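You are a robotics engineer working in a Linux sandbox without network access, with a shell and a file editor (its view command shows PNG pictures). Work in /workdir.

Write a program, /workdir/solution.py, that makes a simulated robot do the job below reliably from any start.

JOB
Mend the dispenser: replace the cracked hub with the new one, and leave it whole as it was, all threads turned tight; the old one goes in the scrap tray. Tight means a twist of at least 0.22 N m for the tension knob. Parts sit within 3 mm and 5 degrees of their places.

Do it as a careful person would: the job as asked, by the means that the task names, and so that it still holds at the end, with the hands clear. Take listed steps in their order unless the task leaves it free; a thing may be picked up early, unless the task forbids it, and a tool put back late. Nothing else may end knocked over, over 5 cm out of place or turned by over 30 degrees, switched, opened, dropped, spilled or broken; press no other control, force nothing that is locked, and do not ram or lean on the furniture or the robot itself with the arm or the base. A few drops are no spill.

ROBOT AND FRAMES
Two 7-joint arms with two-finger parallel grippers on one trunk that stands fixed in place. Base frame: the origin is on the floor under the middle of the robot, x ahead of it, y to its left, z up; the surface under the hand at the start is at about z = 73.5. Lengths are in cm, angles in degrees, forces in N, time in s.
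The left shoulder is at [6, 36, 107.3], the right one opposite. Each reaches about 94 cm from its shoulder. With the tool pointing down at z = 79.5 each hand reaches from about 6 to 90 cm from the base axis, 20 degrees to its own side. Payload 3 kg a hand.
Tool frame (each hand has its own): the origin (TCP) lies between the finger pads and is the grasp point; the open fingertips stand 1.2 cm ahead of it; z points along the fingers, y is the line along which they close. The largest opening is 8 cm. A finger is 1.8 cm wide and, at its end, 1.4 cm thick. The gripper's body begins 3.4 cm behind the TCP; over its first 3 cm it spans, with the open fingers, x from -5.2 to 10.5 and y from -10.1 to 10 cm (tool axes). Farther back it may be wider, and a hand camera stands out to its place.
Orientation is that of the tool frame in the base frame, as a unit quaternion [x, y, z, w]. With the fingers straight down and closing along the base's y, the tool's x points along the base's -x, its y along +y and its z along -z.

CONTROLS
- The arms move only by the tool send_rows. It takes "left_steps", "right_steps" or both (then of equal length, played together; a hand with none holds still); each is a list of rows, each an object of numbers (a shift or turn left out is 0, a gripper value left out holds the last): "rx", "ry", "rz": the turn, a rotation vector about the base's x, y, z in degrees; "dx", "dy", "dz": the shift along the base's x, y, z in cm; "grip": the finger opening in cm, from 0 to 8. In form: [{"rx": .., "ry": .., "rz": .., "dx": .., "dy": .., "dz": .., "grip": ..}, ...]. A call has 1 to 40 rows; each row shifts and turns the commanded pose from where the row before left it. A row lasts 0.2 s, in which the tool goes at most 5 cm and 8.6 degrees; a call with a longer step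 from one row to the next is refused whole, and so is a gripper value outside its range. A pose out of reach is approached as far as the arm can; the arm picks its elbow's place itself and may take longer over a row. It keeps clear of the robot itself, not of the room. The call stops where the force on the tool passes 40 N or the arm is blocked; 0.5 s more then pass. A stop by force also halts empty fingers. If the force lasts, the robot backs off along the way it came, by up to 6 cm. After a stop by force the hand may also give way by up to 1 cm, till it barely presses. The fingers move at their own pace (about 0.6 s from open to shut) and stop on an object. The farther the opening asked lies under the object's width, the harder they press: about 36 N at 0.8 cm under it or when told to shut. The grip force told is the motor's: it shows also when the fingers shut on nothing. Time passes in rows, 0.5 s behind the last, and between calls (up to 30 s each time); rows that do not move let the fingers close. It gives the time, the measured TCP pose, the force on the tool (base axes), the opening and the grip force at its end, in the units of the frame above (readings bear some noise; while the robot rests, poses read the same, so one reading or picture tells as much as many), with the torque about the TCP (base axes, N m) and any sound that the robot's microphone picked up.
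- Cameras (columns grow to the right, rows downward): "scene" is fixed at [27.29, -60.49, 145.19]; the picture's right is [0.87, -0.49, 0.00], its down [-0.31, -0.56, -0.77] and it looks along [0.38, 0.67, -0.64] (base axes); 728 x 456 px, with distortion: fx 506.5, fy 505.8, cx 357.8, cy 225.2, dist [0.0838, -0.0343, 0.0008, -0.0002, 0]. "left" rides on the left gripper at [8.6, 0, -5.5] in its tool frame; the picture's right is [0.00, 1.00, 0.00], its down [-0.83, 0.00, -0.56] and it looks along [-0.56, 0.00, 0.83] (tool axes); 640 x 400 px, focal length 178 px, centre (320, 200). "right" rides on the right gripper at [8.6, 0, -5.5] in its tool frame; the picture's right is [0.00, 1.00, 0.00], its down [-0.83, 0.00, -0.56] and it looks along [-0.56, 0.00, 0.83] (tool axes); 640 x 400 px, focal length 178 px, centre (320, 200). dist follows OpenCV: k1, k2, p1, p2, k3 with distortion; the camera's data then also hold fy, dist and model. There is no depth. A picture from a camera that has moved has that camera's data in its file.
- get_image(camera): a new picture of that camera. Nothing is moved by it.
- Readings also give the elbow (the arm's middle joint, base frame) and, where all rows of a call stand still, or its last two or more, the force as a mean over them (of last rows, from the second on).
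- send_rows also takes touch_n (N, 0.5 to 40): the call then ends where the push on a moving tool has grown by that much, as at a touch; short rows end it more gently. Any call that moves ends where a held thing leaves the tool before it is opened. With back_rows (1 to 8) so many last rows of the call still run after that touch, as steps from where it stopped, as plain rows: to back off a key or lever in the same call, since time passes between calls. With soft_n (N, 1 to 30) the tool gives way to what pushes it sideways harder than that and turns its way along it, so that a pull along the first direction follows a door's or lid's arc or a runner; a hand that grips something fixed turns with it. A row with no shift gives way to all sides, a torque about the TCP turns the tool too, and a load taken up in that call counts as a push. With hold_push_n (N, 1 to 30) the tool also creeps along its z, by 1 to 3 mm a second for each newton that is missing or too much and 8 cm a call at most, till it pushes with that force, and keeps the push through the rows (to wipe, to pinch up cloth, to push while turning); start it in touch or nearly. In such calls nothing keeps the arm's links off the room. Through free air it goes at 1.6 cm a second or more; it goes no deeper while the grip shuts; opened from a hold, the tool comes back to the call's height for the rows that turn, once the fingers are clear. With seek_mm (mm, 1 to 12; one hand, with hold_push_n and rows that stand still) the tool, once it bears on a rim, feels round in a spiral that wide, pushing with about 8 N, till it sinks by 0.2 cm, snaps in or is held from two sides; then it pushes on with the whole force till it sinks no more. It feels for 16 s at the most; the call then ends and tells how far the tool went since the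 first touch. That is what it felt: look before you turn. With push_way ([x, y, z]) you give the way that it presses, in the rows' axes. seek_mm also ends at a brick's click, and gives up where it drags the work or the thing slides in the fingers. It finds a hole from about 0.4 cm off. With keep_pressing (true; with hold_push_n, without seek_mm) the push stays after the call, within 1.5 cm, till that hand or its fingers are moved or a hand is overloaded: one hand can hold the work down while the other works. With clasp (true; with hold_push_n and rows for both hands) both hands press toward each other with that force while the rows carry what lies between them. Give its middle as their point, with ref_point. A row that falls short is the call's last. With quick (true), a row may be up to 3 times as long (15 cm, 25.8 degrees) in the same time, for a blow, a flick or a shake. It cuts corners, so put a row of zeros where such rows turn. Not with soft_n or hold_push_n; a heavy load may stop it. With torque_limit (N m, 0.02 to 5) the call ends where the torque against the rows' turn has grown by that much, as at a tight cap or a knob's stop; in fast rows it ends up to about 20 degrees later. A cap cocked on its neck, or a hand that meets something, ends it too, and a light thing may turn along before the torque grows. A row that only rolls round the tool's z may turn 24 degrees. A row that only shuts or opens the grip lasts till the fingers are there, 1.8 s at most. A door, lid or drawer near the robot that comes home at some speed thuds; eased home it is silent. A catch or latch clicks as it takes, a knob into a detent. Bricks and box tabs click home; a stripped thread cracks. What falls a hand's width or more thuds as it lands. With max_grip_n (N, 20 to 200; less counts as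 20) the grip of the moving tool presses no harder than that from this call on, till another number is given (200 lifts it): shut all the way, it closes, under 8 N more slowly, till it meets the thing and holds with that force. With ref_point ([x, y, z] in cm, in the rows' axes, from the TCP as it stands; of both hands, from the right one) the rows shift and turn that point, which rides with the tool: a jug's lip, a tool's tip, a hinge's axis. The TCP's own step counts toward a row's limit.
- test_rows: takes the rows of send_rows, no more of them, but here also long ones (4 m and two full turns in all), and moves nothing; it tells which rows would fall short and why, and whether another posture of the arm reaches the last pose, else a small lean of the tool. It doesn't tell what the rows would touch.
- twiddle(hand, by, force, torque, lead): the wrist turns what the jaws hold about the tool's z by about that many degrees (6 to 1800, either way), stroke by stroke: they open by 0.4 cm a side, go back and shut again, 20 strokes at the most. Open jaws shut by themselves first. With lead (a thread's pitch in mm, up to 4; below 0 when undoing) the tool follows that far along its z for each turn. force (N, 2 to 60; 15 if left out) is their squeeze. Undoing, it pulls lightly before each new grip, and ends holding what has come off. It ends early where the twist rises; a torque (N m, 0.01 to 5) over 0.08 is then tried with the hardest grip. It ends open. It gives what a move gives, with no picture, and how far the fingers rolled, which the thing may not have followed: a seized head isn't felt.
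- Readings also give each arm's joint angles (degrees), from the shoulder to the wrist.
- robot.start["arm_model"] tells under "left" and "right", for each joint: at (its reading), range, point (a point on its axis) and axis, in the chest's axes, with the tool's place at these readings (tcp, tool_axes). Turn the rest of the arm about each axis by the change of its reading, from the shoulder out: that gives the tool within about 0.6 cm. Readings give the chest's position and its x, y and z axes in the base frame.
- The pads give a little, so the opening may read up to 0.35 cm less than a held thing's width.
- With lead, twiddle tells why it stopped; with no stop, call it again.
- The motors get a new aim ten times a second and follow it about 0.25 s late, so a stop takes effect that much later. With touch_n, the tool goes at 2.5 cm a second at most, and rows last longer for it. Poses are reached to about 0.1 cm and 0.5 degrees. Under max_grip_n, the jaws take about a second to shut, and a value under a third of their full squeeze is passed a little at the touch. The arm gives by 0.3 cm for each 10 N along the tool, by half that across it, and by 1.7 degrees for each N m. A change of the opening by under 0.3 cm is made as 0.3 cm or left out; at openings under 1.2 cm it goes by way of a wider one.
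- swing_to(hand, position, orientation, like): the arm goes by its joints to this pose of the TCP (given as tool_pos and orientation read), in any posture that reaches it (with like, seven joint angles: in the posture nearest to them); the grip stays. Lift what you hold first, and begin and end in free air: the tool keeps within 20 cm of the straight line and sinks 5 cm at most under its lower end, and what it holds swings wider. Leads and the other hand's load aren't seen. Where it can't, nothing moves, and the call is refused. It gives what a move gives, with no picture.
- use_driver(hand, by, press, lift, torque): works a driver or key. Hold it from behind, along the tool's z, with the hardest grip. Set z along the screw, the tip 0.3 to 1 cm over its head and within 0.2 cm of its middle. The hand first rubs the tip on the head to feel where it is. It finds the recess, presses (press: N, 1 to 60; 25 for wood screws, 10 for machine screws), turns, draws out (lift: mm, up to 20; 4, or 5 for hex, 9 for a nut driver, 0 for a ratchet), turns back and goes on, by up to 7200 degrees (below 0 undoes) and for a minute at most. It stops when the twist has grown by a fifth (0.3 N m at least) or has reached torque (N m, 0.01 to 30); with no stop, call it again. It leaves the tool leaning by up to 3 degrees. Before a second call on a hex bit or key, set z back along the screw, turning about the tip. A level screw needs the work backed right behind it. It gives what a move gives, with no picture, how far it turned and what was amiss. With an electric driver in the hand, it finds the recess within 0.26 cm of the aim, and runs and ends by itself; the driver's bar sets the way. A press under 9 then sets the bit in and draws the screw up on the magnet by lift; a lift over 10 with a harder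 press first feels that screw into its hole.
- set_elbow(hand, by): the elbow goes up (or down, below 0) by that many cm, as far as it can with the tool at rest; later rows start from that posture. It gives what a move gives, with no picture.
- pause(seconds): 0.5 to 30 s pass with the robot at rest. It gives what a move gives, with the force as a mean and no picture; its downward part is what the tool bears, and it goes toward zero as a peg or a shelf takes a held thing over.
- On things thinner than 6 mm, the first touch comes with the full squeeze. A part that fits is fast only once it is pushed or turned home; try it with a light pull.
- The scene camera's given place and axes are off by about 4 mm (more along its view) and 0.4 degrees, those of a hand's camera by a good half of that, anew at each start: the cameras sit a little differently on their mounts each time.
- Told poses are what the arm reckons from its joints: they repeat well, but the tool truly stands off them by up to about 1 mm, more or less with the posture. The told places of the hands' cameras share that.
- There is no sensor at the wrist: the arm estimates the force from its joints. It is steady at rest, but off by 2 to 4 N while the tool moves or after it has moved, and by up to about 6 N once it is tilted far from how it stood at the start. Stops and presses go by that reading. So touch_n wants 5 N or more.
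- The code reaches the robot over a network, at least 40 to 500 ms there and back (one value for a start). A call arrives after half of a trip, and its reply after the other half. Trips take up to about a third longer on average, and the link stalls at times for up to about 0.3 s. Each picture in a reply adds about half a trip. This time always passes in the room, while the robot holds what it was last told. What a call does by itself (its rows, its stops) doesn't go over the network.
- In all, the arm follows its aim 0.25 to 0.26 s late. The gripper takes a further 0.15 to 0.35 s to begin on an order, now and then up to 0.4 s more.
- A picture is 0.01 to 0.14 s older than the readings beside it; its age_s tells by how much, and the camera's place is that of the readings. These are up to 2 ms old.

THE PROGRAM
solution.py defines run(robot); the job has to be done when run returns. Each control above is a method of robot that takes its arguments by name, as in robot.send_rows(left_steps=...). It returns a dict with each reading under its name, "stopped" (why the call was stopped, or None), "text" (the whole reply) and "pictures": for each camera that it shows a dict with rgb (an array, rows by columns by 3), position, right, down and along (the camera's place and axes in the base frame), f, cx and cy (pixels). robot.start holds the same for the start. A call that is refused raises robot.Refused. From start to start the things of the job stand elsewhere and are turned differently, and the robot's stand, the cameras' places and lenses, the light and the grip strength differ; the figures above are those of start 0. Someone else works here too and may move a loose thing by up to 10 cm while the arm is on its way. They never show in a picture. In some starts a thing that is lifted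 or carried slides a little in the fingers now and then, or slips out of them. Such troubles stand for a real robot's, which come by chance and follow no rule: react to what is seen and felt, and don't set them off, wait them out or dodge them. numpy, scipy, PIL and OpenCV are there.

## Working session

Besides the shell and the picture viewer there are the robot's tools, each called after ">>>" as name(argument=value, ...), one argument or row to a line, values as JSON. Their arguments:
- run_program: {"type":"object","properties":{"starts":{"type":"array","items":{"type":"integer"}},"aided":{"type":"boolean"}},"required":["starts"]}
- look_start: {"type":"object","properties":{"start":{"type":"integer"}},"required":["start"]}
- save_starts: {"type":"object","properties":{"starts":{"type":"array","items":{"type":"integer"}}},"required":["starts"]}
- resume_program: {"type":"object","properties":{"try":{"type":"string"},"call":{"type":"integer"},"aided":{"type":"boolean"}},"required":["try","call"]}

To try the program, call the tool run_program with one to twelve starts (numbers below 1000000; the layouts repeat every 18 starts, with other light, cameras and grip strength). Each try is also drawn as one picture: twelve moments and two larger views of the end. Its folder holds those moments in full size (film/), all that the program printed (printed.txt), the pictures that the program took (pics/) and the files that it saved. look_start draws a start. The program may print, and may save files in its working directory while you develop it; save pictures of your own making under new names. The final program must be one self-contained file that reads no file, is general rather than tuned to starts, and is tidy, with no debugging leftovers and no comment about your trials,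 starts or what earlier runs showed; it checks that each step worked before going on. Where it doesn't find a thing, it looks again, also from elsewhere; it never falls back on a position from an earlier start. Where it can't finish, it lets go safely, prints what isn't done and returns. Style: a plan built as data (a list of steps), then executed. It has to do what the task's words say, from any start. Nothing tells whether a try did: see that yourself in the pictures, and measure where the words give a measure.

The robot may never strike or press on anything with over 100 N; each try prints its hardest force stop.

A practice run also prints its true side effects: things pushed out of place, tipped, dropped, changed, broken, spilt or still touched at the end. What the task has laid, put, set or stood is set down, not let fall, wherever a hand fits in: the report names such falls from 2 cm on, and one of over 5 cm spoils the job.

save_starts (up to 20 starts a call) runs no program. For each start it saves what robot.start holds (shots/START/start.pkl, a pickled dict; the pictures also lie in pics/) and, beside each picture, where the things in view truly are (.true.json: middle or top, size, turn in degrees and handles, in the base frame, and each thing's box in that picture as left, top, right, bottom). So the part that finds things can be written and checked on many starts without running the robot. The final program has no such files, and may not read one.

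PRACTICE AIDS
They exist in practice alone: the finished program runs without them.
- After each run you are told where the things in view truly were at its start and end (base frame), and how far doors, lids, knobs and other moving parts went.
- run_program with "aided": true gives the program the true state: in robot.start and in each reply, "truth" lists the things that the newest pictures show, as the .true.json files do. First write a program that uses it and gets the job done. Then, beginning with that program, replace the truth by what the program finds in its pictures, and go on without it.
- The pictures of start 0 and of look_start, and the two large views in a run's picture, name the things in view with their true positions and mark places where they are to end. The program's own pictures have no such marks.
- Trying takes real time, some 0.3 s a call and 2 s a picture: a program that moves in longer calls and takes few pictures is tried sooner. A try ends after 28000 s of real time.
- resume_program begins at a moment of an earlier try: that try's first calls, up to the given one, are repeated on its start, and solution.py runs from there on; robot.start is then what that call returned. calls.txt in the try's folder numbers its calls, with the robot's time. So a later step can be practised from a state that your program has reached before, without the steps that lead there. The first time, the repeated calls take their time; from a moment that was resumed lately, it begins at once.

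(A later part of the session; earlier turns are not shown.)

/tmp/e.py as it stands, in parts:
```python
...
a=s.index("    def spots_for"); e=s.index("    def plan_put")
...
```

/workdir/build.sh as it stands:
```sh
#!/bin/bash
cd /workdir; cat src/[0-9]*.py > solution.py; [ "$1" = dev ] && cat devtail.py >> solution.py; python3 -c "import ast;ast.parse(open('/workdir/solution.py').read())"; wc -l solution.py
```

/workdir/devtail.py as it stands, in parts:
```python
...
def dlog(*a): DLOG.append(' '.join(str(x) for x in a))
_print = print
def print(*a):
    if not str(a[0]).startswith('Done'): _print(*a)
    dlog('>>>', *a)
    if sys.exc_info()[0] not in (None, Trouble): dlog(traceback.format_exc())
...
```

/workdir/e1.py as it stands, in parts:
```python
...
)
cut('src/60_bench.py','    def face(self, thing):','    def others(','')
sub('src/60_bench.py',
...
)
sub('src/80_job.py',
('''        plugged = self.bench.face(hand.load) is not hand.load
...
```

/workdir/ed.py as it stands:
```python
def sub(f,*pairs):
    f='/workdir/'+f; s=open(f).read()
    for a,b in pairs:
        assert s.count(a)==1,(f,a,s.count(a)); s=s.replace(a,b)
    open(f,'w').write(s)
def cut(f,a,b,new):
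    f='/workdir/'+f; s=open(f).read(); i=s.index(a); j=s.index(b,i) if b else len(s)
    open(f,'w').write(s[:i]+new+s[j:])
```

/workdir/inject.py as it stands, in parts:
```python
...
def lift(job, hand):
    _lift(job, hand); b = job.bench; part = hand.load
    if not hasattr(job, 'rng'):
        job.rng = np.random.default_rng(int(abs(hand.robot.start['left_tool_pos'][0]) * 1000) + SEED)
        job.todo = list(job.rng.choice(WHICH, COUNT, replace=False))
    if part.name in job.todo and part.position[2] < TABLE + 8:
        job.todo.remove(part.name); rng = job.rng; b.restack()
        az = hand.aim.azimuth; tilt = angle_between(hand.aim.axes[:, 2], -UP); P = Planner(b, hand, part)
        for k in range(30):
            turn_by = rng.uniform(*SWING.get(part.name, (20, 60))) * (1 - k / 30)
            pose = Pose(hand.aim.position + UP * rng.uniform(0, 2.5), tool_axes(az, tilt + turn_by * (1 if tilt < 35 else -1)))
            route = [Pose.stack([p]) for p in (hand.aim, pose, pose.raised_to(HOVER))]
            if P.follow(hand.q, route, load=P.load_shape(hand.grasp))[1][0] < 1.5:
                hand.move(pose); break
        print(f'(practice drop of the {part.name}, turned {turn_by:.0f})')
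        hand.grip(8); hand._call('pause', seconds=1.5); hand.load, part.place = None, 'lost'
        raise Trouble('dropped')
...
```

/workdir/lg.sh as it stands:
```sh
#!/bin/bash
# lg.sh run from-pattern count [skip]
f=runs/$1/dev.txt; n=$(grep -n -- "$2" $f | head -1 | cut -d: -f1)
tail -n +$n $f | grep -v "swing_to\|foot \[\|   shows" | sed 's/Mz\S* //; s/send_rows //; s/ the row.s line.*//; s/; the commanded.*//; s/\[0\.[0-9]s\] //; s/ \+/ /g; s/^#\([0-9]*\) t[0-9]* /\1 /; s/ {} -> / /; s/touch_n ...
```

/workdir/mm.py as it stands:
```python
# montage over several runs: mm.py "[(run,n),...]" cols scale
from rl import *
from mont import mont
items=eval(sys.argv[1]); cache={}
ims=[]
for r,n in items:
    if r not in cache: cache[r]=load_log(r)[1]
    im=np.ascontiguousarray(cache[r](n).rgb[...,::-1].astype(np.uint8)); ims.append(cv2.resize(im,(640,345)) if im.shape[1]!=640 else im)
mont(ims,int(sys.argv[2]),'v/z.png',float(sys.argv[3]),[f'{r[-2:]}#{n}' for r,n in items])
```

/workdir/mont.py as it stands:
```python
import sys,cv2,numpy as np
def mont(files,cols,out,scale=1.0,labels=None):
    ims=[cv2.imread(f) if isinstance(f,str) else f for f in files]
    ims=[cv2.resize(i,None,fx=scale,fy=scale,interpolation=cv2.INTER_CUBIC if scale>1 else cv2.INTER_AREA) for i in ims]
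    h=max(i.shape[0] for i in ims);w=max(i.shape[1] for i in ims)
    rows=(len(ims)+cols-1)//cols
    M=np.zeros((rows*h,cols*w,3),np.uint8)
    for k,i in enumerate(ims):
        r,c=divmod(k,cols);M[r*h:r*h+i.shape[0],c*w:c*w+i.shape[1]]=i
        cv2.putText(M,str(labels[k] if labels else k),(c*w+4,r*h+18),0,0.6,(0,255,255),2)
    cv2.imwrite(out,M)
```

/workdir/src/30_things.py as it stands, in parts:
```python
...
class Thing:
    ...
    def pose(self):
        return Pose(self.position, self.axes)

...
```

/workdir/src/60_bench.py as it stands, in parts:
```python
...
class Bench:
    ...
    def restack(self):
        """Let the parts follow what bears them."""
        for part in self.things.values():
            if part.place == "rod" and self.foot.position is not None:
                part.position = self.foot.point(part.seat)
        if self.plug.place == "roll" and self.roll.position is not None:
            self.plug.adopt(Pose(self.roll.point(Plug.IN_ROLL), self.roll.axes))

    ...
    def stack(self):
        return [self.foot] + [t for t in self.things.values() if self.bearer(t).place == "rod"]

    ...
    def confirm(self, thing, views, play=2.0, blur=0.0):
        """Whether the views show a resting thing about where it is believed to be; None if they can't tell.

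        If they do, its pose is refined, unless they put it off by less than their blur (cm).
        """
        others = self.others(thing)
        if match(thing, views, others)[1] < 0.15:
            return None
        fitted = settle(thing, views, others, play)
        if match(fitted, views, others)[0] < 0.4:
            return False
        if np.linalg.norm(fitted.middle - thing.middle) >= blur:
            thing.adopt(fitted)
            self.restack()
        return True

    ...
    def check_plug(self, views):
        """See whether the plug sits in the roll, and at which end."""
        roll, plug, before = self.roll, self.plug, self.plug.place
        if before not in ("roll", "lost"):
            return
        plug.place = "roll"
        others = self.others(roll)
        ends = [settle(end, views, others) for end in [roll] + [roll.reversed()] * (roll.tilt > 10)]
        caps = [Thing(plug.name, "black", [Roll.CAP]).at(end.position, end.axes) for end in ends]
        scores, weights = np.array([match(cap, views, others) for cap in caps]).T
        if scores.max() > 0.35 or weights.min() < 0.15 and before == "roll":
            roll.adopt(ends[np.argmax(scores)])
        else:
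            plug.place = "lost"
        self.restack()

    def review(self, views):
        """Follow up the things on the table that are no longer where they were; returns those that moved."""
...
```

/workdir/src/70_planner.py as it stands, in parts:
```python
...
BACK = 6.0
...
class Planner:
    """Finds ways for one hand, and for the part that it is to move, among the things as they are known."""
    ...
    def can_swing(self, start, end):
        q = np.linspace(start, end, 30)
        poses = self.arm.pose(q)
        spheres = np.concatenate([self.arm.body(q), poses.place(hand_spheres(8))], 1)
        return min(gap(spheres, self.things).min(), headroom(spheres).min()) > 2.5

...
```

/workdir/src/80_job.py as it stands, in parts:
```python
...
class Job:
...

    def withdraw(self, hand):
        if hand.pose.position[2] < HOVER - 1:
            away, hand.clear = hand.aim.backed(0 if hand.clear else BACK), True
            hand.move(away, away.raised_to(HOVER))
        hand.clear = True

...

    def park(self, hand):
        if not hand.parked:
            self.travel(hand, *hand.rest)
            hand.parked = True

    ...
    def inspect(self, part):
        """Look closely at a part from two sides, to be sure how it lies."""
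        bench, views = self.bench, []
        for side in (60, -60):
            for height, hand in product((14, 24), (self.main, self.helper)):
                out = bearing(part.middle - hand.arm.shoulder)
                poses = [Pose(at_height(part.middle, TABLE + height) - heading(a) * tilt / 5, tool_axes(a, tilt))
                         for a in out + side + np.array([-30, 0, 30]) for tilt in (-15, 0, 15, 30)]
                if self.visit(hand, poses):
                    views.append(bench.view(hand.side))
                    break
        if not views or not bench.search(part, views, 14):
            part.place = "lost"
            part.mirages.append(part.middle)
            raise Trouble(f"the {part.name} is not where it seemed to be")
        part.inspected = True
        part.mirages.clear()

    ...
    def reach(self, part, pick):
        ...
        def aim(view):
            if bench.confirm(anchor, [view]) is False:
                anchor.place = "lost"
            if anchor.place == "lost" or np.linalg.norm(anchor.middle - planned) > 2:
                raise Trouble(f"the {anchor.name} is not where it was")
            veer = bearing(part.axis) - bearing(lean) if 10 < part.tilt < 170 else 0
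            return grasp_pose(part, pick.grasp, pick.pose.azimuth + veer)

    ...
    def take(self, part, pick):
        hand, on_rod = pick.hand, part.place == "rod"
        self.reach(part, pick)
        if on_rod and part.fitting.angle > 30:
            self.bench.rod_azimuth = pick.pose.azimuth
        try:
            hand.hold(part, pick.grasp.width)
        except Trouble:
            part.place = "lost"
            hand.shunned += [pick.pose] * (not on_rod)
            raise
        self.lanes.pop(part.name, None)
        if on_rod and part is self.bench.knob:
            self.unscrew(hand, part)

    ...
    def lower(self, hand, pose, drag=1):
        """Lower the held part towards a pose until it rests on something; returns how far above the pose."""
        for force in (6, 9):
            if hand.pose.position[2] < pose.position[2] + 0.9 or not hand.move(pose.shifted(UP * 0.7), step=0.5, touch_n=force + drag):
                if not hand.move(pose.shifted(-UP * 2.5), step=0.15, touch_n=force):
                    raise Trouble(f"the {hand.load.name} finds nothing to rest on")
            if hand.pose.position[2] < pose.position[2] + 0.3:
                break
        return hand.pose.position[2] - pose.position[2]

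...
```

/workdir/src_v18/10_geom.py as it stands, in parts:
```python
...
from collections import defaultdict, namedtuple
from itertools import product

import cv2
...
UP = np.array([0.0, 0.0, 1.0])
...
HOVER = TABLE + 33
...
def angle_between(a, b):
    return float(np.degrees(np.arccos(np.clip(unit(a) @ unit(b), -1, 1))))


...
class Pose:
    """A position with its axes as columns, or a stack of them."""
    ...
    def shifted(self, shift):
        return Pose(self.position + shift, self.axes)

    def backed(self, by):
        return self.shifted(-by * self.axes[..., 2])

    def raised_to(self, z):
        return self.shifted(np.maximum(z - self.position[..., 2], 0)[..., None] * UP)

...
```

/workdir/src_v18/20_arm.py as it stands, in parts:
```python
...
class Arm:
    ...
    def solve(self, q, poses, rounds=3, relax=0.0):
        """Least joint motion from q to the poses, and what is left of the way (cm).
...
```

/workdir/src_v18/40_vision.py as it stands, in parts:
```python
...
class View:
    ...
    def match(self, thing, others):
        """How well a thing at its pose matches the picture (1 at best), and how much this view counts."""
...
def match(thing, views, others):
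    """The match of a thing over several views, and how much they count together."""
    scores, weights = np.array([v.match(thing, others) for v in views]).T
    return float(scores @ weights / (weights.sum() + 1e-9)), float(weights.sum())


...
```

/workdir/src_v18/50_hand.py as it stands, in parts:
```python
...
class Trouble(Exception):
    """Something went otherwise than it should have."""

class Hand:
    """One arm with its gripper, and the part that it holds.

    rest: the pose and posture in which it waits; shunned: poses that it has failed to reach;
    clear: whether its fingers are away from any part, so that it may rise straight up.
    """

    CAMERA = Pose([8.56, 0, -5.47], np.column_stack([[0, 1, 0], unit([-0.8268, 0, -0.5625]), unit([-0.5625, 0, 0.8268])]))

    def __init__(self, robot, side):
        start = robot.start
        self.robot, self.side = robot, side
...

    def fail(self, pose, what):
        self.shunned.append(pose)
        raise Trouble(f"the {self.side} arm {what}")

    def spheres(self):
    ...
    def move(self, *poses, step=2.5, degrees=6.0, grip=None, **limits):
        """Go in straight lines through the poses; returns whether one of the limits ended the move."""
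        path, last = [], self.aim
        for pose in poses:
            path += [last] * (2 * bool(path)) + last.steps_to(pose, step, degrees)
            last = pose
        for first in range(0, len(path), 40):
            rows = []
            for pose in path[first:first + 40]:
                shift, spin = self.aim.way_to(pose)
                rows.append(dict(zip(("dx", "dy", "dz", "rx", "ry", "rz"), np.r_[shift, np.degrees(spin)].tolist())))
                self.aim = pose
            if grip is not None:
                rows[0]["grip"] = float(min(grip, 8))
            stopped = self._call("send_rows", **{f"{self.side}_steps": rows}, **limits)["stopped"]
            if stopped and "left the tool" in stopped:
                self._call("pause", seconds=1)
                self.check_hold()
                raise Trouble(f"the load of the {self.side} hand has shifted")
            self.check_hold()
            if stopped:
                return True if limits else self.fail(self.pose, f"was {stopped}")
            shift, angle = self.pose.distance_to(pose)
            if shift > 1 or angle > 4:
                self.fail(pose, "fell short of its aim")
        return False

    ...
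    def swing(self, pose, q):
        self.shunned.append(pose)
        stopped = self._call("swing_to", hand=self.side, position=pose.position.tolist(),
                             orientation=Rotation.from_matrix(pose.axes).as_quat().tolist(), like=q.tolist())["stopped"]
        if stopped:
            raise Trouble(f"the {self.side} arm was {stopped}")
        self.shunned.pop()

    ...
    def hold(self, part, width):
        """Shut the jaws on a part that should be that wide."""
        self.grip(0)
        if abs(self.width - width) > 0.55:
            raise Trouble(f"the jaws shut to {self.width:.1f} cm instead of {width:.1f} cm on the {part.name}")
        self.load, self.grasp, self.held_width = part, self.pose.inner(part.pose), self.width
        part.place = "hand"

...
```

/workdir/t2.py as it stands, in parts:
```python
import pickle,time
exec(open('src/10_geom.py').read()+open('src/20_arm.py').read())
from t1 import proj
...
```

```bash
cd /workdir; python3 mm.py "[('023_start46',340),('023_start49',174),('023_start49',178),('023_start49',185),('023_start49',190),('023_start49',197)]" 2 1.0; ./lg.sh 023_start50 "practice drop of the grip" 70 | grep -v "measure_load\|confirm" | cut -c1-140 | tail -48
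```

```text
>>> While trying to fit the grip: the left arm fell short of its aim.
255 l 1 [55.5, -0.61, 104.14] F[0.8, 4.0, -0.4] w8.01 
256 l 4 [55.36, -0.59, 104.64] F[1.1, 1.7, -3.4] w8.01 left hand out of reach, approached as far as the arm can: row 4 (row 4: the arm is st
>>> While trying to fit the grip: the left arm fell short of its aim.
257 l 1 [55.36, -0.57, 104.67] F[0.9, 1.1, -3.3] w8.01 
258 l 4 [55.16, -0.43, 105.58] F[1.0, 2.8, -1.1] w8.01 left hand out of reach, approached as far as the arm can: row 4 (row 4: the arm is st
 search [2.3s] #261 True table plug:roll grip [56.99 3.48 75.2 ] tilt 90.0 err [-0.01 -0.02 0.1 ] ttilt 90
263 l 8 [59.67, 4.86, 87.43] F[0.8, 2.2, 0.0] w8.01 
265 l 11 [59.64, 4.91, 106.47] F[0.6, 1.4, 0.0] w8.01 
267 l 8 [56.96, 3.54, 87.45] F[-0.3, 0.9, 0.2] w8.01 
 search [1.0s] #268 True table plug:roll grip [56.98 3.52 75.2 ] tilt 90.0 err [-0.02 0.02 0.1 ] ttilt 90
 inspect [1.1s] done
 choose [13.8s] grip->table left cost 0.12 az 133 angle -108
269 l 11 [56.86, 3.53, 106.54] F[-0.1, 0.2, -1.8] w8.01 
273 l 11 [56.34, 4.12, 81.05] F[0.7, -0.3, 0.4] w6.8 
275 l 9 {'t': 9} -> [57.35, 3.17, 76.86] F[-0.8, -0.5, 0.5] w6.8 
276 l 7 {'t': 7} -> [57.64, 2.8, 75.41] F[0.3, -0.4, 0.9] w6.8 
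277 l 1 [57.63, 2.81, 75.39] F[0.4, -0.4, 1.2] w3.3 
278 l 5 [57.63, 2.81, 80.39] F[-0.7, -0.7, -1.3] w3.3 
 plan_put [1.0s] grip->table cost 3.76 az 12 spot [59. 14. 75.2] tilt 90
280 l 27 [58.3, 13.94, 80.57] F[0.3, 0.6, -0.9] w3.3 
283 l 9 {'t': 7} -> [58.24, 13.93, 76.43] F[-0.5, 2.7, 0.0] w3.3 
284 l 22 {'t': 6} -> [58.21, 13.91, 75.69] F[-1.3, 1.4, -0.2] w3.3 stopped in row 8 (left hand): TOUCH
 lower -0.01
285 l 1 [58.22, 13.92, 75.66] F[-1.1, 1.4, 0.3] w5.3 
286 l 5 [59.96, 14.36, 81.44] F[1.7, 2.5, -0.6] w5.3 
288 l 14 [59.98, 14.37, 106.57] F[0.3, 2.8, 0.9] w5.3 
290 l 8 [62.23, 14.52, 87.48] F[0.4, 0.0, -0.4] w5.3 
292 l 11 [62.19, 14.6, 106.53] F[0.7, 2.8, 0.2] w5.3 
294 l 8 [59.15, 14.19, 87.48] F[0.6, 2.0, 0.0] w5.3 
 search [1.1s] #295 True table plug:roll grip [59.23 14.13 75.2 ] tilt 90.0 err [0.03 0.03 0.1 ] ttilt 90
 inspect [1.3s] done
 choose [4.0s] grip->table left cost 0.15 az -168 angle 72
296 l 11 [59.1, 14.19, 106.61] F[0.6, 2.4, -0.4] w5.3 
300 l 11 [56.19, 13.41, 81.06] F[-1.4, -0.2, -0.1] w6.91 
302 l 10 {'t': 9} -> [57.7, 13.82, 76.86] F[-1.5, 0.7, 1.1] w6.91 
303 l 7 {'t': 7} -> [58.16, 13.89, 75.34] F[-0.7, 2.3, -0.6] w6.91 
304 l 1 [58.15, 13.89, 75.36] F[-0.7, 2.0, -0.7] w3.3 
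305 l 5 [58.15, 13.89, 80.33] F[0.1, 3.0, -0.7] w3.3 
 plan_put [1.2s] grip->table cost 0.47 az -169 spot [47. 11. 77.2] tilt 0
307 l 23 [47.32, 11.02, 83.54] F[1.4, 4.0, -2.0] w3.3 
310 l 9 {'t': 7} -> [47.2, 11.0, 79.16] F[2.0, 0.4, -1.0] w3.3 
311 l 22 {'t': 6} -> [47.19, 10.99, 78.33] F[3.4, 2.3, -0.9] w3.3 stopped in row 9 (left hand): TOUCH
 lower -0.20
312 l 1 [47.19, 10.99, 78.33] F[3.2, 2.3, -1.1] w5.3 
313 l 6 [52.75, 12.18, 80.04] F[1.7, 1.6, -1.7] w5.3 
 choose grip->rod left cost 0.08 az 135 angle 0
315 l 14 [52.78, 12.22, 106.61] F[1.3, 3.6, -2.8] w5.3 
```

View /workdir/v/z.png

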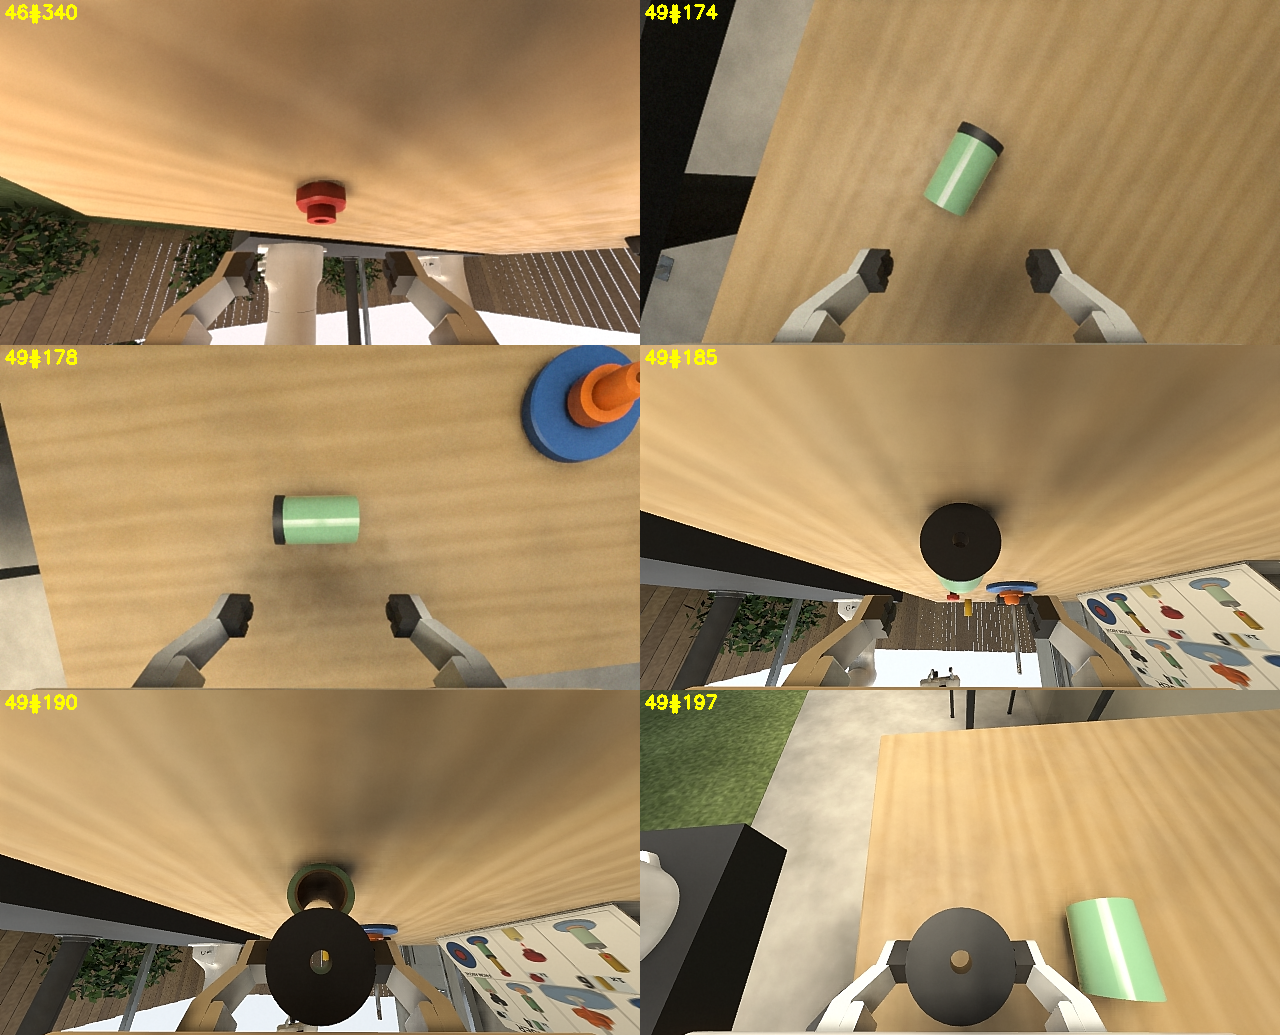

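```bash
cd /workdir; cat > e2.py <<'EOF'
from ed import *
sub('src/10_geom.py',('from itertools import product\n','from contextlib import suppress\nfrom itertools import product\n'))
sub('src/50_hand.py',
('''class Hand:
''','''class Shortfall(Trouble):
    """An arm did not get as far as it was sent."""


class Hand:
'''),
('''    def fail(self, pose, what):
        self.shunned.append(pose)
        raise Trouble(f"the {self.side} arm {what}")
''','''    def fail(self, pose, what, kind=Trouble):
        self.shunned.append(pose)
        raise kind(f"the {self.side} arm {what}")
'''),
('self.fail(pose, "fell short of its aim")','self.fail(pose, "fell short of its aim", Shortfall)'),
('''            raise Trouble(f"the jaws shut to {self.width:.1f} cm instead of {width:.1f} cm on the {part.name}")
''','''            part.place = "lost"
            self.fail(self.pose, f"shut its jaws to {self.width:.1f} cm instead of {width:.1f} cm on the {part.name}")
'''),
('shunned: poses that it has failed to reach;','shunned: poses at which it has failed;'),
)
sub('src/60_bench.py',
('''        If they do, its pose is refined, unless they put it off by less than their blur (cm).
        """
        others = self.others(thing)
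        if match(thing, views, others)[1] < 0.15:
''','''        If they do, its pose is refined, unless they put it off by less than their blur (cm).
        A view that only grazes the table can't tell how far away the thing is.
        """
        others, views = self.others(thing), [v for v in views if angle_between(v.eye - thing.middle, UP) < 66]
        if not views or match(thing, views, others)[1] < 0.15:
'''),
('''        if before not in ("roll", "lost"):
            return
''','''        beside = before == "table" and np.linalg.norm(plug.middle - roll.middle) < 7
        if before not in ("roll", "lost") and not beside:
            return
'''),
('''            plug.place = "lost"
        self.restack()

    def review''','''            plug.place = "table" if beside else "lost"
        self.restack()

    def review'''),
)
cut('src/80_job.py','    def withdraw(self, hand):','    def park(self, hand):','''    def withdraw(self, hand, level=HOVER):
        """Lift a hand to a level, or as near to that as the arm goes."""
        away, hand.clear = hand.aim.backed(0 if hand.clear else BACK), True
        if hand.pose.position[2] < level - 1:
            with suppress(Shortfall):
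                hand.move(away, away.raised_to(level))

    def travel(self, hand, pose, q):
        """Swing to a pose high over the table, arriving in the posture q."""
        planner = Planner(self.bench, hand)
        for level in HOVER + np.array([0, 8, 16]):
            self.withdraw(hand, level)
            high = pose.raised_to(level)
            end = hand.arm.solve(q, Pose.stack([high]), 8)[0][0]
            if planner.can_swing(hand.q, end):
                hand.swing(high, end)
                if level > pose.position[2] + 1:
                    hand.move(pose)
                return
        hand.fail(pose, "has no free way")

''')
sub('src/80_job.py',
('''                raise Trouble(f"the {anchor.name} is not where it was")
''','''                hand.fail(pick.pose, f"does not find the {anchor.name} where it was")
'''),
('''        try:
            hand.hold(part, pick.grasp.width)
        except Trouble:
            part.place = "lost"
            hand.shunned += [pick.pose] * (not on_rod)
            raise
''','''        hand.hold(part, pick.grasp.width)
'''),
('pose.shifted(-UP * 2.5), step=0.15','pose.shifted(-UP * 7), step=0.15'),
)
EOF
python3 e2.py; ./build.sh dev; grep -n "review\|confirm" src/*.py | cut -c1-170
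```

```text
2040 solution.py
src/60_bench.py:64:    def confirm(self, thing, views, play=2.0, blur=0.0):
src/60_bench.py:125:    def review(self, views):
src/60_bench.py:133:            if weight > 0.3 and score < 0.45 and not self.confirm(thing, views, blur=0.6):
src/80_job.py:82:        if self.bench.review(views):
src/80_job.py:144:                if bench.review(views[-1:]):
src/80_job.py:149:        if not bench.confirm(foot, views, 1.0):
src/80_job.py:152:        bench.confirm(bench.tray, views, 1.0)
src/80_job.py:153:        hub.inspected = bool(bench.confirm(hub, views, 1.0)) and hub.tilt < 10
src/80_job.py:217:            if bench.confirm(anchor, [view]) is False:
src/80_job.py:320:        if bench.confirm(part, [bench.view(hand.side)]) is False or (place == "tray") != bench.tray.holds(part.middle):
src/80_job.py:333:        if bench.confirm(foot, [view], 1.0, 0.5 * (hand.load.fitting.angle > 30)) is False:
src/80_job.py:387:        bench.confirm(bench.foot, [view], 0.5)
```

```bash
cd /workdir; python3 - <<'EOF'
from ed import *
sub('src/60_bench.py',('and not self.confirm(thing, views, blur=0.6):','and self.confirm(thing, views, blur=0.6) is False:'))
sub('inject.py',("UP * rng.uniform(0, 2.5)","UP * (rng.uniform(0, 2.5) + 2.5 * (part.name == 'new hub'))"),("[1][0] < 1.5","[1][0] < 3"))
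sub('devtail.py',("    if not str(a[0]).startswith('Done'): _print(*a)\n","    SEEN[a[0]] += 1\n    if not str(a[0]).startswith('Done') and SEEN[a[0]] < 3: _print(*a)\n"),("_print = print\n","_print = print; SEEN = defaultdict(int)\n"))
EOF
./build.sh dev; cat inject.py >> solution.py
```

```text
2041 solution.py
```

>>> run_program(
  starts=[46,49,51,52,53,54,55,56],
  aided=true,
)

```text
start 46: the program ran to its end; ended at 1236 s after 489 calls; force stops 0; side effects: none; picture: runs/024_start46/film.png
truly, at the start (base frame, cm): dispenser foot middle [60.4, 8.1, 83.3], turned -114.0 degrees; hub middle [68.7, -7.6, 75.0], turned 84.0 degrees; green film roll middle [60.4, 8.1, 80.0], turned -114.0 degrees; black roll plug middle [60.4, 8.1, 83.3], turned -114.0 degrees; dispenser grip middle [60.4, 8.1, 88.5], turned -114.0 degrees; tension knob middle [60.3, 8.1, 93.6], turned -114.0 degrees; cracked hub middle [60.4, 8.1, 76.7], turned -114.0 degrees; scrap top [56.0, -26.0, 73.9], turned -90.0 degrees; scrap tray middle [56.0, -26.0, 75.2], turned -90.0 degrees
truly, at the end (base frame, cm): dispenser foot middle [60.3, 8.0, 83.3], turned -116.0 degrees; hub middle [60.3, 8.0, 76.7], turned 52.0 degrees; green film roll middle [60.4, 8.0, 80.0], turned -167.0 degrees; black roll plug middle [60.4, 7.9, 83.3], turned 100.0 degrees; dispenser grip middle [60.3, 8.0, 88.5], turned -28.0 degrees; tension knob middle [60.3, 8.0, 93.6], turned 73.0 degrees; cracked hub middle [56.0, -26.0, 75.4], turned -102.0 degrees; scrap top [56.0, -26.0, 73.9], turned -90.0 degrees
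(practice drop of the roll, turned 52)
While trying to fit the roll: dropped.
While trying to fit the plug: the plug is not where it seemed to be.
While trying to fit the plug: the plug is not where it seemed to be.
While trying to fit the plug: the plug is nowhere to be seen.
(practice drop of the knob, turned 50)
While trying to screw the knob on tight: dropped.

start 49: the program ran to its end; ended at 1327 s after 560 calls; force stops 0; side effects: none; picture: runs/024_start49/film.png
truly, at the start (base frame, cm): dispenser foot middle [67.2, -1.6, 83.3], turned -73.0 degrees; hub middle [87.1, -10.4, 75.0], turned -88.0 degrees; green film roll middle [67.2, -1.6, 80.0], turned -73.0 degrees; black roll plug middle [67.2, -1.6, 83.3], turned -73.0 degrees; dispenser grip middle [67.2, -1.6, 88.5], turned -73.0 degrees; tension knob middle [67.2, -1.6, 93.6], turned -73.0 degrees; cracked hub middle [67.2, -1.6, 76.7], turned -73.0 degrees; scrap top [71.0, -26.0, 73.9], turned -90.0 degrees
truly, at the end (base frame, cm): dispenser foot middle [67.1, -1.6, 83.3], turned -77.0 degrees; hub middle [67.1, -1.6, 76.7], turned -166.0 degrees; green film roll middle [67.2, -1.6, 80.0], turned -76.0 degrees; black roll plug middle [55.2, 39.2, 75.0], turned -2.0 degrees; dispenser grip middle [67.1, -1.6, 81.9], turned 150.0 degrees; tension knob middle [67.1, -1.6, 93.6], turned -19.0 degrees; cracked hub middle [70.9, -26.5, 75.4], turned -74.0 degrees; scrap top [71.0, -26.0, 73.9], turned -90.0 degrees
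(practice drop of the roll, turned 41)
While trying to fit the roll: dropped.
While trying to fit the roll: the roll does not go over the tip of the rod.
While trying to fit the roll: the roll has slid in the jaws.
While trying to fit the roll: the roll has slid in the jaws.
While trying to fit the roll: the roll does not go over the tip of the rod.
While trying to fit the roll: the roll is not to be seen on its seat.
While trying to fit the plug: the plug is not where it seemed to be.
While trying to fit the plug: the plug is not where it seemed to be.
While trying to fit the grip: the grip is not to be seen on its seat.
(practice drop of the knob, turned 53)
While trying to screw the knob on tight: dropped.

start 51: the program ran to its end; ended at 3000 s after 1866 calls; force stops 0; side effects: fd roll is still touched; fd plug is still touched; picture: runs/024_start51/film.png
truly, at the start (base frame, cm): dispenser foot middle [70.4, 19.1, 83.3], turned -84.0 degrees; hub middle [74.3, 6.0, 75.0], turned 96.0 degrees; green film roll middle [70.4, 19.1, 80.0], turned -84.0 degrees; black roll plug middle [70.4, 19.1, 83.3], turned -84.0 degrees; dispenser grip middle [70.4, 19.1, 88.5], turned -84.0 degrees; tension knob middle [70.4, 19.1, 93.6], turned -84.0 degrees; cracked hub middle [70.4, 19.1, 76.7], turned -84.0 degrees; scrap top [71.0, -16.0, 73.9], turned -90.0 degrees
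truly, at the end (base frame, cm): dispenser foot middle [70.4, 19.1, 83.3], turned -84.0 degrees; hub middle [70.4, 19.1, 76.7], turned 97.0 degrees; green film roll middle [52.8, 5.8, 80.2], turned 16.0 degrees; black roll plug middle [52.9, 5.0, 84.4], turned 37.0 degrees; tension knob middle [50.0, 26.0, 74.8], turned -83.0 degrees; cracked hub middle [71.1, -15.6, 75.4], turned -86.0 degrees; scrap top [71.0, -16.0, 73.9], turned -90.0 degrees; scrap tray middle [71.0, -16.0, 75.2], turned -90.0 degrees
(practice drop of the new hub, turned 79)
While trying to fit the new hub: dropped.
(practice drop of the roll, turned 25)
While trying to fit the roll: dropped.
While trying to fit the roll: the roll has slid in the jaws.
While trying to fit the roll: the roll stops 2.5 cm above its seat.
While trying to fit the roll: the roll stops 2.6 cm above its seat.
While trying to fit the roll: the roll stops 2.5 cm above its seat.
While trying to fit the roll: the roll stops 2.8 cm above its seat.
While trying to fit the roll: the roll stops 1.0 cm above its seat.
While trying to fit the roll: the roll stops 0.9 cm above its seat.
While trying to fit the roll: the roll has slid in the jaws.
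While trying to fit the roll: the roll does not go over the tip of the rod.
While trying to fit the roll: the roll does not go over the tip of the rod.
While trying to put down what is still held: the roll finds nothing to rest on.
While trying to put down what is still held: the roll finds nothing to rest on.
Not done: fit the roll; fit the plug; fit the grip; screw the knob on tight; put down what is still held.

start 52: the program ran to its end; ended at 1103 s after 386 calls; force stops 0; side effects: none; picture: runs/024_start52/film.png
truly, at the start (base frame, cm): dispenser foot middle [66.6, 25.8, 83.3], turned -71.0 degrees; hub middle [73.1, 5.8, 75.0], turned -6.0 degrees; green film roll middle [66.6, 25.8, 80.0], turned -71.0 degrees; black roll plug middle [66.6, 25.8, 83.3], turned -71.0 degrees; dispenser grip middle [66.6, 25.8, 88.5], turned -71.0 degrees; tension knob middle [66.6, 25.8, 93.6], turned -71.0 degrees; cracked hub middle [66.6, 25.8, 76.7], turned -71.0 degrees; scrap top [61.0, -6.0, 73.9], turned -90.0 degrees; scrap tray middle [61.0, -6.0, 75.2], turned -90.0 degrees
truly, at the end (base frame, cm): dispenser foot middle [66.5, 25.8, 83.3], turned -71.0 degrees; hub middle [66.5, 25.8, 76.7], turned 54.0 degrees; green film roll middle [66.6, 25.7, 80.0], turned 123.0 degrees; black roll plug middle [66.6, 25.7, 83.3], turned -80.0 degrees; dispenser grip middle [66.5, 25.8, 88.5], turned -174.0 degrees; tension knob middle [66.5, 25.8, 93.6], turned 170.0 degrees; cracked hub middle [60.9, -6.1, 75.4], turned -95.0 degrees; scrap top [61.0, -6.0, 73.9], turned -90.0 degrees
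(practice drop of the roll, turned 57)
While trying to fit the roll: dropped.
While trying to fit the roll: the roll has slid in the jaws.
(practice drop of the grip, turned 32)
While trying to fit the grip: dropped.
While trying to screw the knob on tight: the left arm shut its jaws to 0.0 cm instead of 4.1 cm on the knob.

start 53: the program ran to its end; ended at 1208 s after 469 calls; force stops 0; side effects: none; picture: runs/024_start53/film.png
truly, at the start (base frame, cm): dispenser foot middle [58.5, 6.0, 83.3], turned -84.0 degrees; hub middle [71.4, 2.4, 75.0], turned 49.0 degrees; green film roll middle [58.5, 6.0, 80.0], turned -84.0 degrees; black roll plug middle [58.5, 6.0, 83.3], turned -84.0 degrees; dispenser grip middle [58.5, 6.0, 88.5], turned -84.0 degrees; tension knob middle [58.5, 6.0, 93.6], turned -84.0 degrees; cracked hub middle [58.5, 6.0, 76.7], turned -84.0 degrees; scrap top [65.3, -16.6, 73.9], turned 21.0 degrees; scrap tray middle [65.3, -16.6, 75.2], turned 21.0 degrees; leaflet middle [90.2, 7.3, 86.8], turned -94.0 degrees
truly, at the end (base frame, cm): dispenser foot middle [58.5, 6.0, 83.3], turned -88.0 degrees; hub middle [58.5, 6.1, 76.7], turned 27.0 degrees; green film roll middle [58.6, 6.0, 80.0], turned -110.0 degrees; black roll plug middle [58.5, 6.0, 83.3], turned -73.0 degrees; dispenser grip middle [58.5, 6.0, 88.5], turned -137.0 degrees; tension knob middle [58.5, 6.0, 93.6], turned -9.0 degrees; cracked hub middle [65.4, -16.8, 75.4], turned -118.0 degrees; scrap top [65.3, -16.6, 73.9], turned 21.0 degrees
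(practice drop of the new hub, turned 86)
While trying to fit the new hub: dropped.
While trying to fit the new hub: the new hub has slipped out of the jaws.
While trying to fit the new hub: the new hub has slipped out of the jaws.
(practice drop of the grip, turned 55)
While trying to fit the grip: dropped.
While trying to screw the knob on tight: the knob has slipped out of the jaws.

start 54: the program ran to its end; ended at 850 s after 296 calls; force stops 0; side effects: none; picture: runs/024_start54/film.png
truly, at the start (base frame, cm): dispenser foot middle [68.9, 11.0, 83.3], turned -103.0 degrees; hub middle [59.4, -11.6, 75.0], turned 144.0 degrees; green film roll middle [68.9, 11.0, 80.0], turned -103.0 degrees; black roll plug middle [68.9, 11.0, 83.3], turned -103.0 degrees; dispenser grip middle [68.9, 11.0, 88.5], turned -103.0 degrees; tension knob middle [68.9, 11.0, 93.6], turned -103.0 degrees; cracked hub middle [68.9, 11.0, 76.7], turned -103.0 degrees; scrap top [61.0, -26.0, 73.9], turned -90.0 degrees; scrap tray middle [61.0, -26.0, 75.2], turned -90.0 degrees; leaflet middle [91.5, 9.1, 86.8], turned -86.0 degrees
truly, at the end (base frame, cm): dispenser foot middle [68.9, 11.0, 83.3], turned -106.0 degrees; hub middle [68.9, 11.0, 76.7], turned 177.0 degrees; green film roll middle [69.0, 11.0, 80.0], turned -101.0 degrees; black roll plug middle [69.0, 11.0, 83.3], turned -60.0 degrees; dispenser grip middle [68.9, 11.1, 88.5], turned -8.0 degrees; tension knob middle [68.9, 11.0, 93.6], turned -56.0 degrees; cracked hub middle [61.1, -25.8, 75.4], turned -165.0 degrees; scrap top [61.0, -26.0, 73.9], turned -90.0 degrees
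(practice drop of the new hub, turned 31)
While trying to fit the new hub: dropped.
(practice drop of the knob, turned 49)
While trying to screw the knob on tight: dropped.

start 55: the program ran to its end; ended at 1090 s after 427 calls; force stops 0; side effects: none; picture: runs/024_start55/film.png
truly, at the start (base frame, cm): dispenser foot middle [67.1, 19.6, 83.3], turned -117.0 degrees; hub middle [74.8, 3.6, 75.0], turned -174.0 degrees; green film roll middle [67.1, 19.6, 80.0], turned -117.0 degrees; black roll plug middle [67.1, 19.6, 83.3], turned -117.0 degrees; dispenser grip middle [67.1, 19.6, 88.5], turned -117.0 degrees; tension knob middle [67.1, 19.6, 93.6], turned -117.0 degrees; cracked hub middle [67.1, 19.6, 76.7], turned -117.0 degrees; scrap top [74.8, -11.3, 73.9], turned 5.0 degrees; scrap tray middle [74.8, -11.3, 75.2], turned 5.0 degrees
truly, at the end (base frame, cm): dispenser foot middle [67.1, 19.6, 83.3], turned -117.0 degrees; hub middle [67.0, 19.7, 76.7], turned -175.0 degrees; green film roll middle [67.0, 19.6, 80.0], turned -163.0 degrees; black roll plug middle [89.1, 49.0, 75.5], turned -27.0 degrees; dispenser grip middle [53.0, 5.0, 77.2], turned -10.0 degrees; tension knob middle [53.1, 35.0, 74.8], turned -115.0 degrees; cracked hub middle [74.8, -11.5, 75.4], turned -148.0 degrees; scrap top [74.8, -11.3, 73.9], turned 5.0 degrees
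While trying to fit the new hub: the left arm does not find the new hub where it was.
(practice drop of the roll, turned 54)
While trying to fit the roll: dropped.
While trying to fit the plug: no way was found to move the plug.
While trying to fit the plug: no way was found to move the plug.
Not done: fit the plug; fit the grip; screw the knob on tight.

start 56: the program ran to its end; ended at 910 s after 305 calls; force stops 0; side effects: none; picture: runs/024_start56/film.png
truly, at the start (base frame, cm): dispenser foot middle [63.7, 6.6, 83.3], turned -17.0 degrees; hub middle [78.3, -8.4, 75.0], turned 43.0 degrees; green film roll middle [63.7, 6.6, 80.0], turned -17.0 degrees; black roll plug middle [63.7, 6.6, 83.3], turned -17.0 degrees; dispenser grip middle [63.7, 6.6, 88.5], turned -17.0 degrees; tension knob middle [63.7, 6.6, 93.6], turned -17.0 degrees; cracked hub middle [63.7, 6.6, 76.7], turned -17.0 degrees; scrap top [61.0, -21.0, 73.9], turned -90.0 degrees; scrap tray middle [61.0, -21.0, 75.2], turned -90.0 degrees
truly, at the end (base frame, cm): dispenser foot middle [63.6, 6.6, 83.3], turned -17.0 degrees; hub middle [63.6, 6.6, 76.7], turned 16.0 degrees; green film roll middle [63.7, 6.5, 80.0], turned -58.0 degrees; black roll plug middle [63.7, 6.6, 83.3], turned -15.0 degrees; dispenser grip middle [63.6, 6.6, 88.5], turned 64.0 degrees; tension knob middle [63.6, 6.6, 93.6], turned -98.0 degrees; cracked hub middle [61.0, -21.4, 75.4], turned -16.0 degrees; scrap top [61.0, -21.0, 73.9], turned -90.0 degrees
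The new hub has been moved.
While trying to check the cameras: things were moved while the cameras were being checked.
(practice drop of the roll, turned 27)
While trying to fit the roll: dropped.
(practice drop of the knob, turned 62)
While trying to screw the knob on tight: dropped.
```

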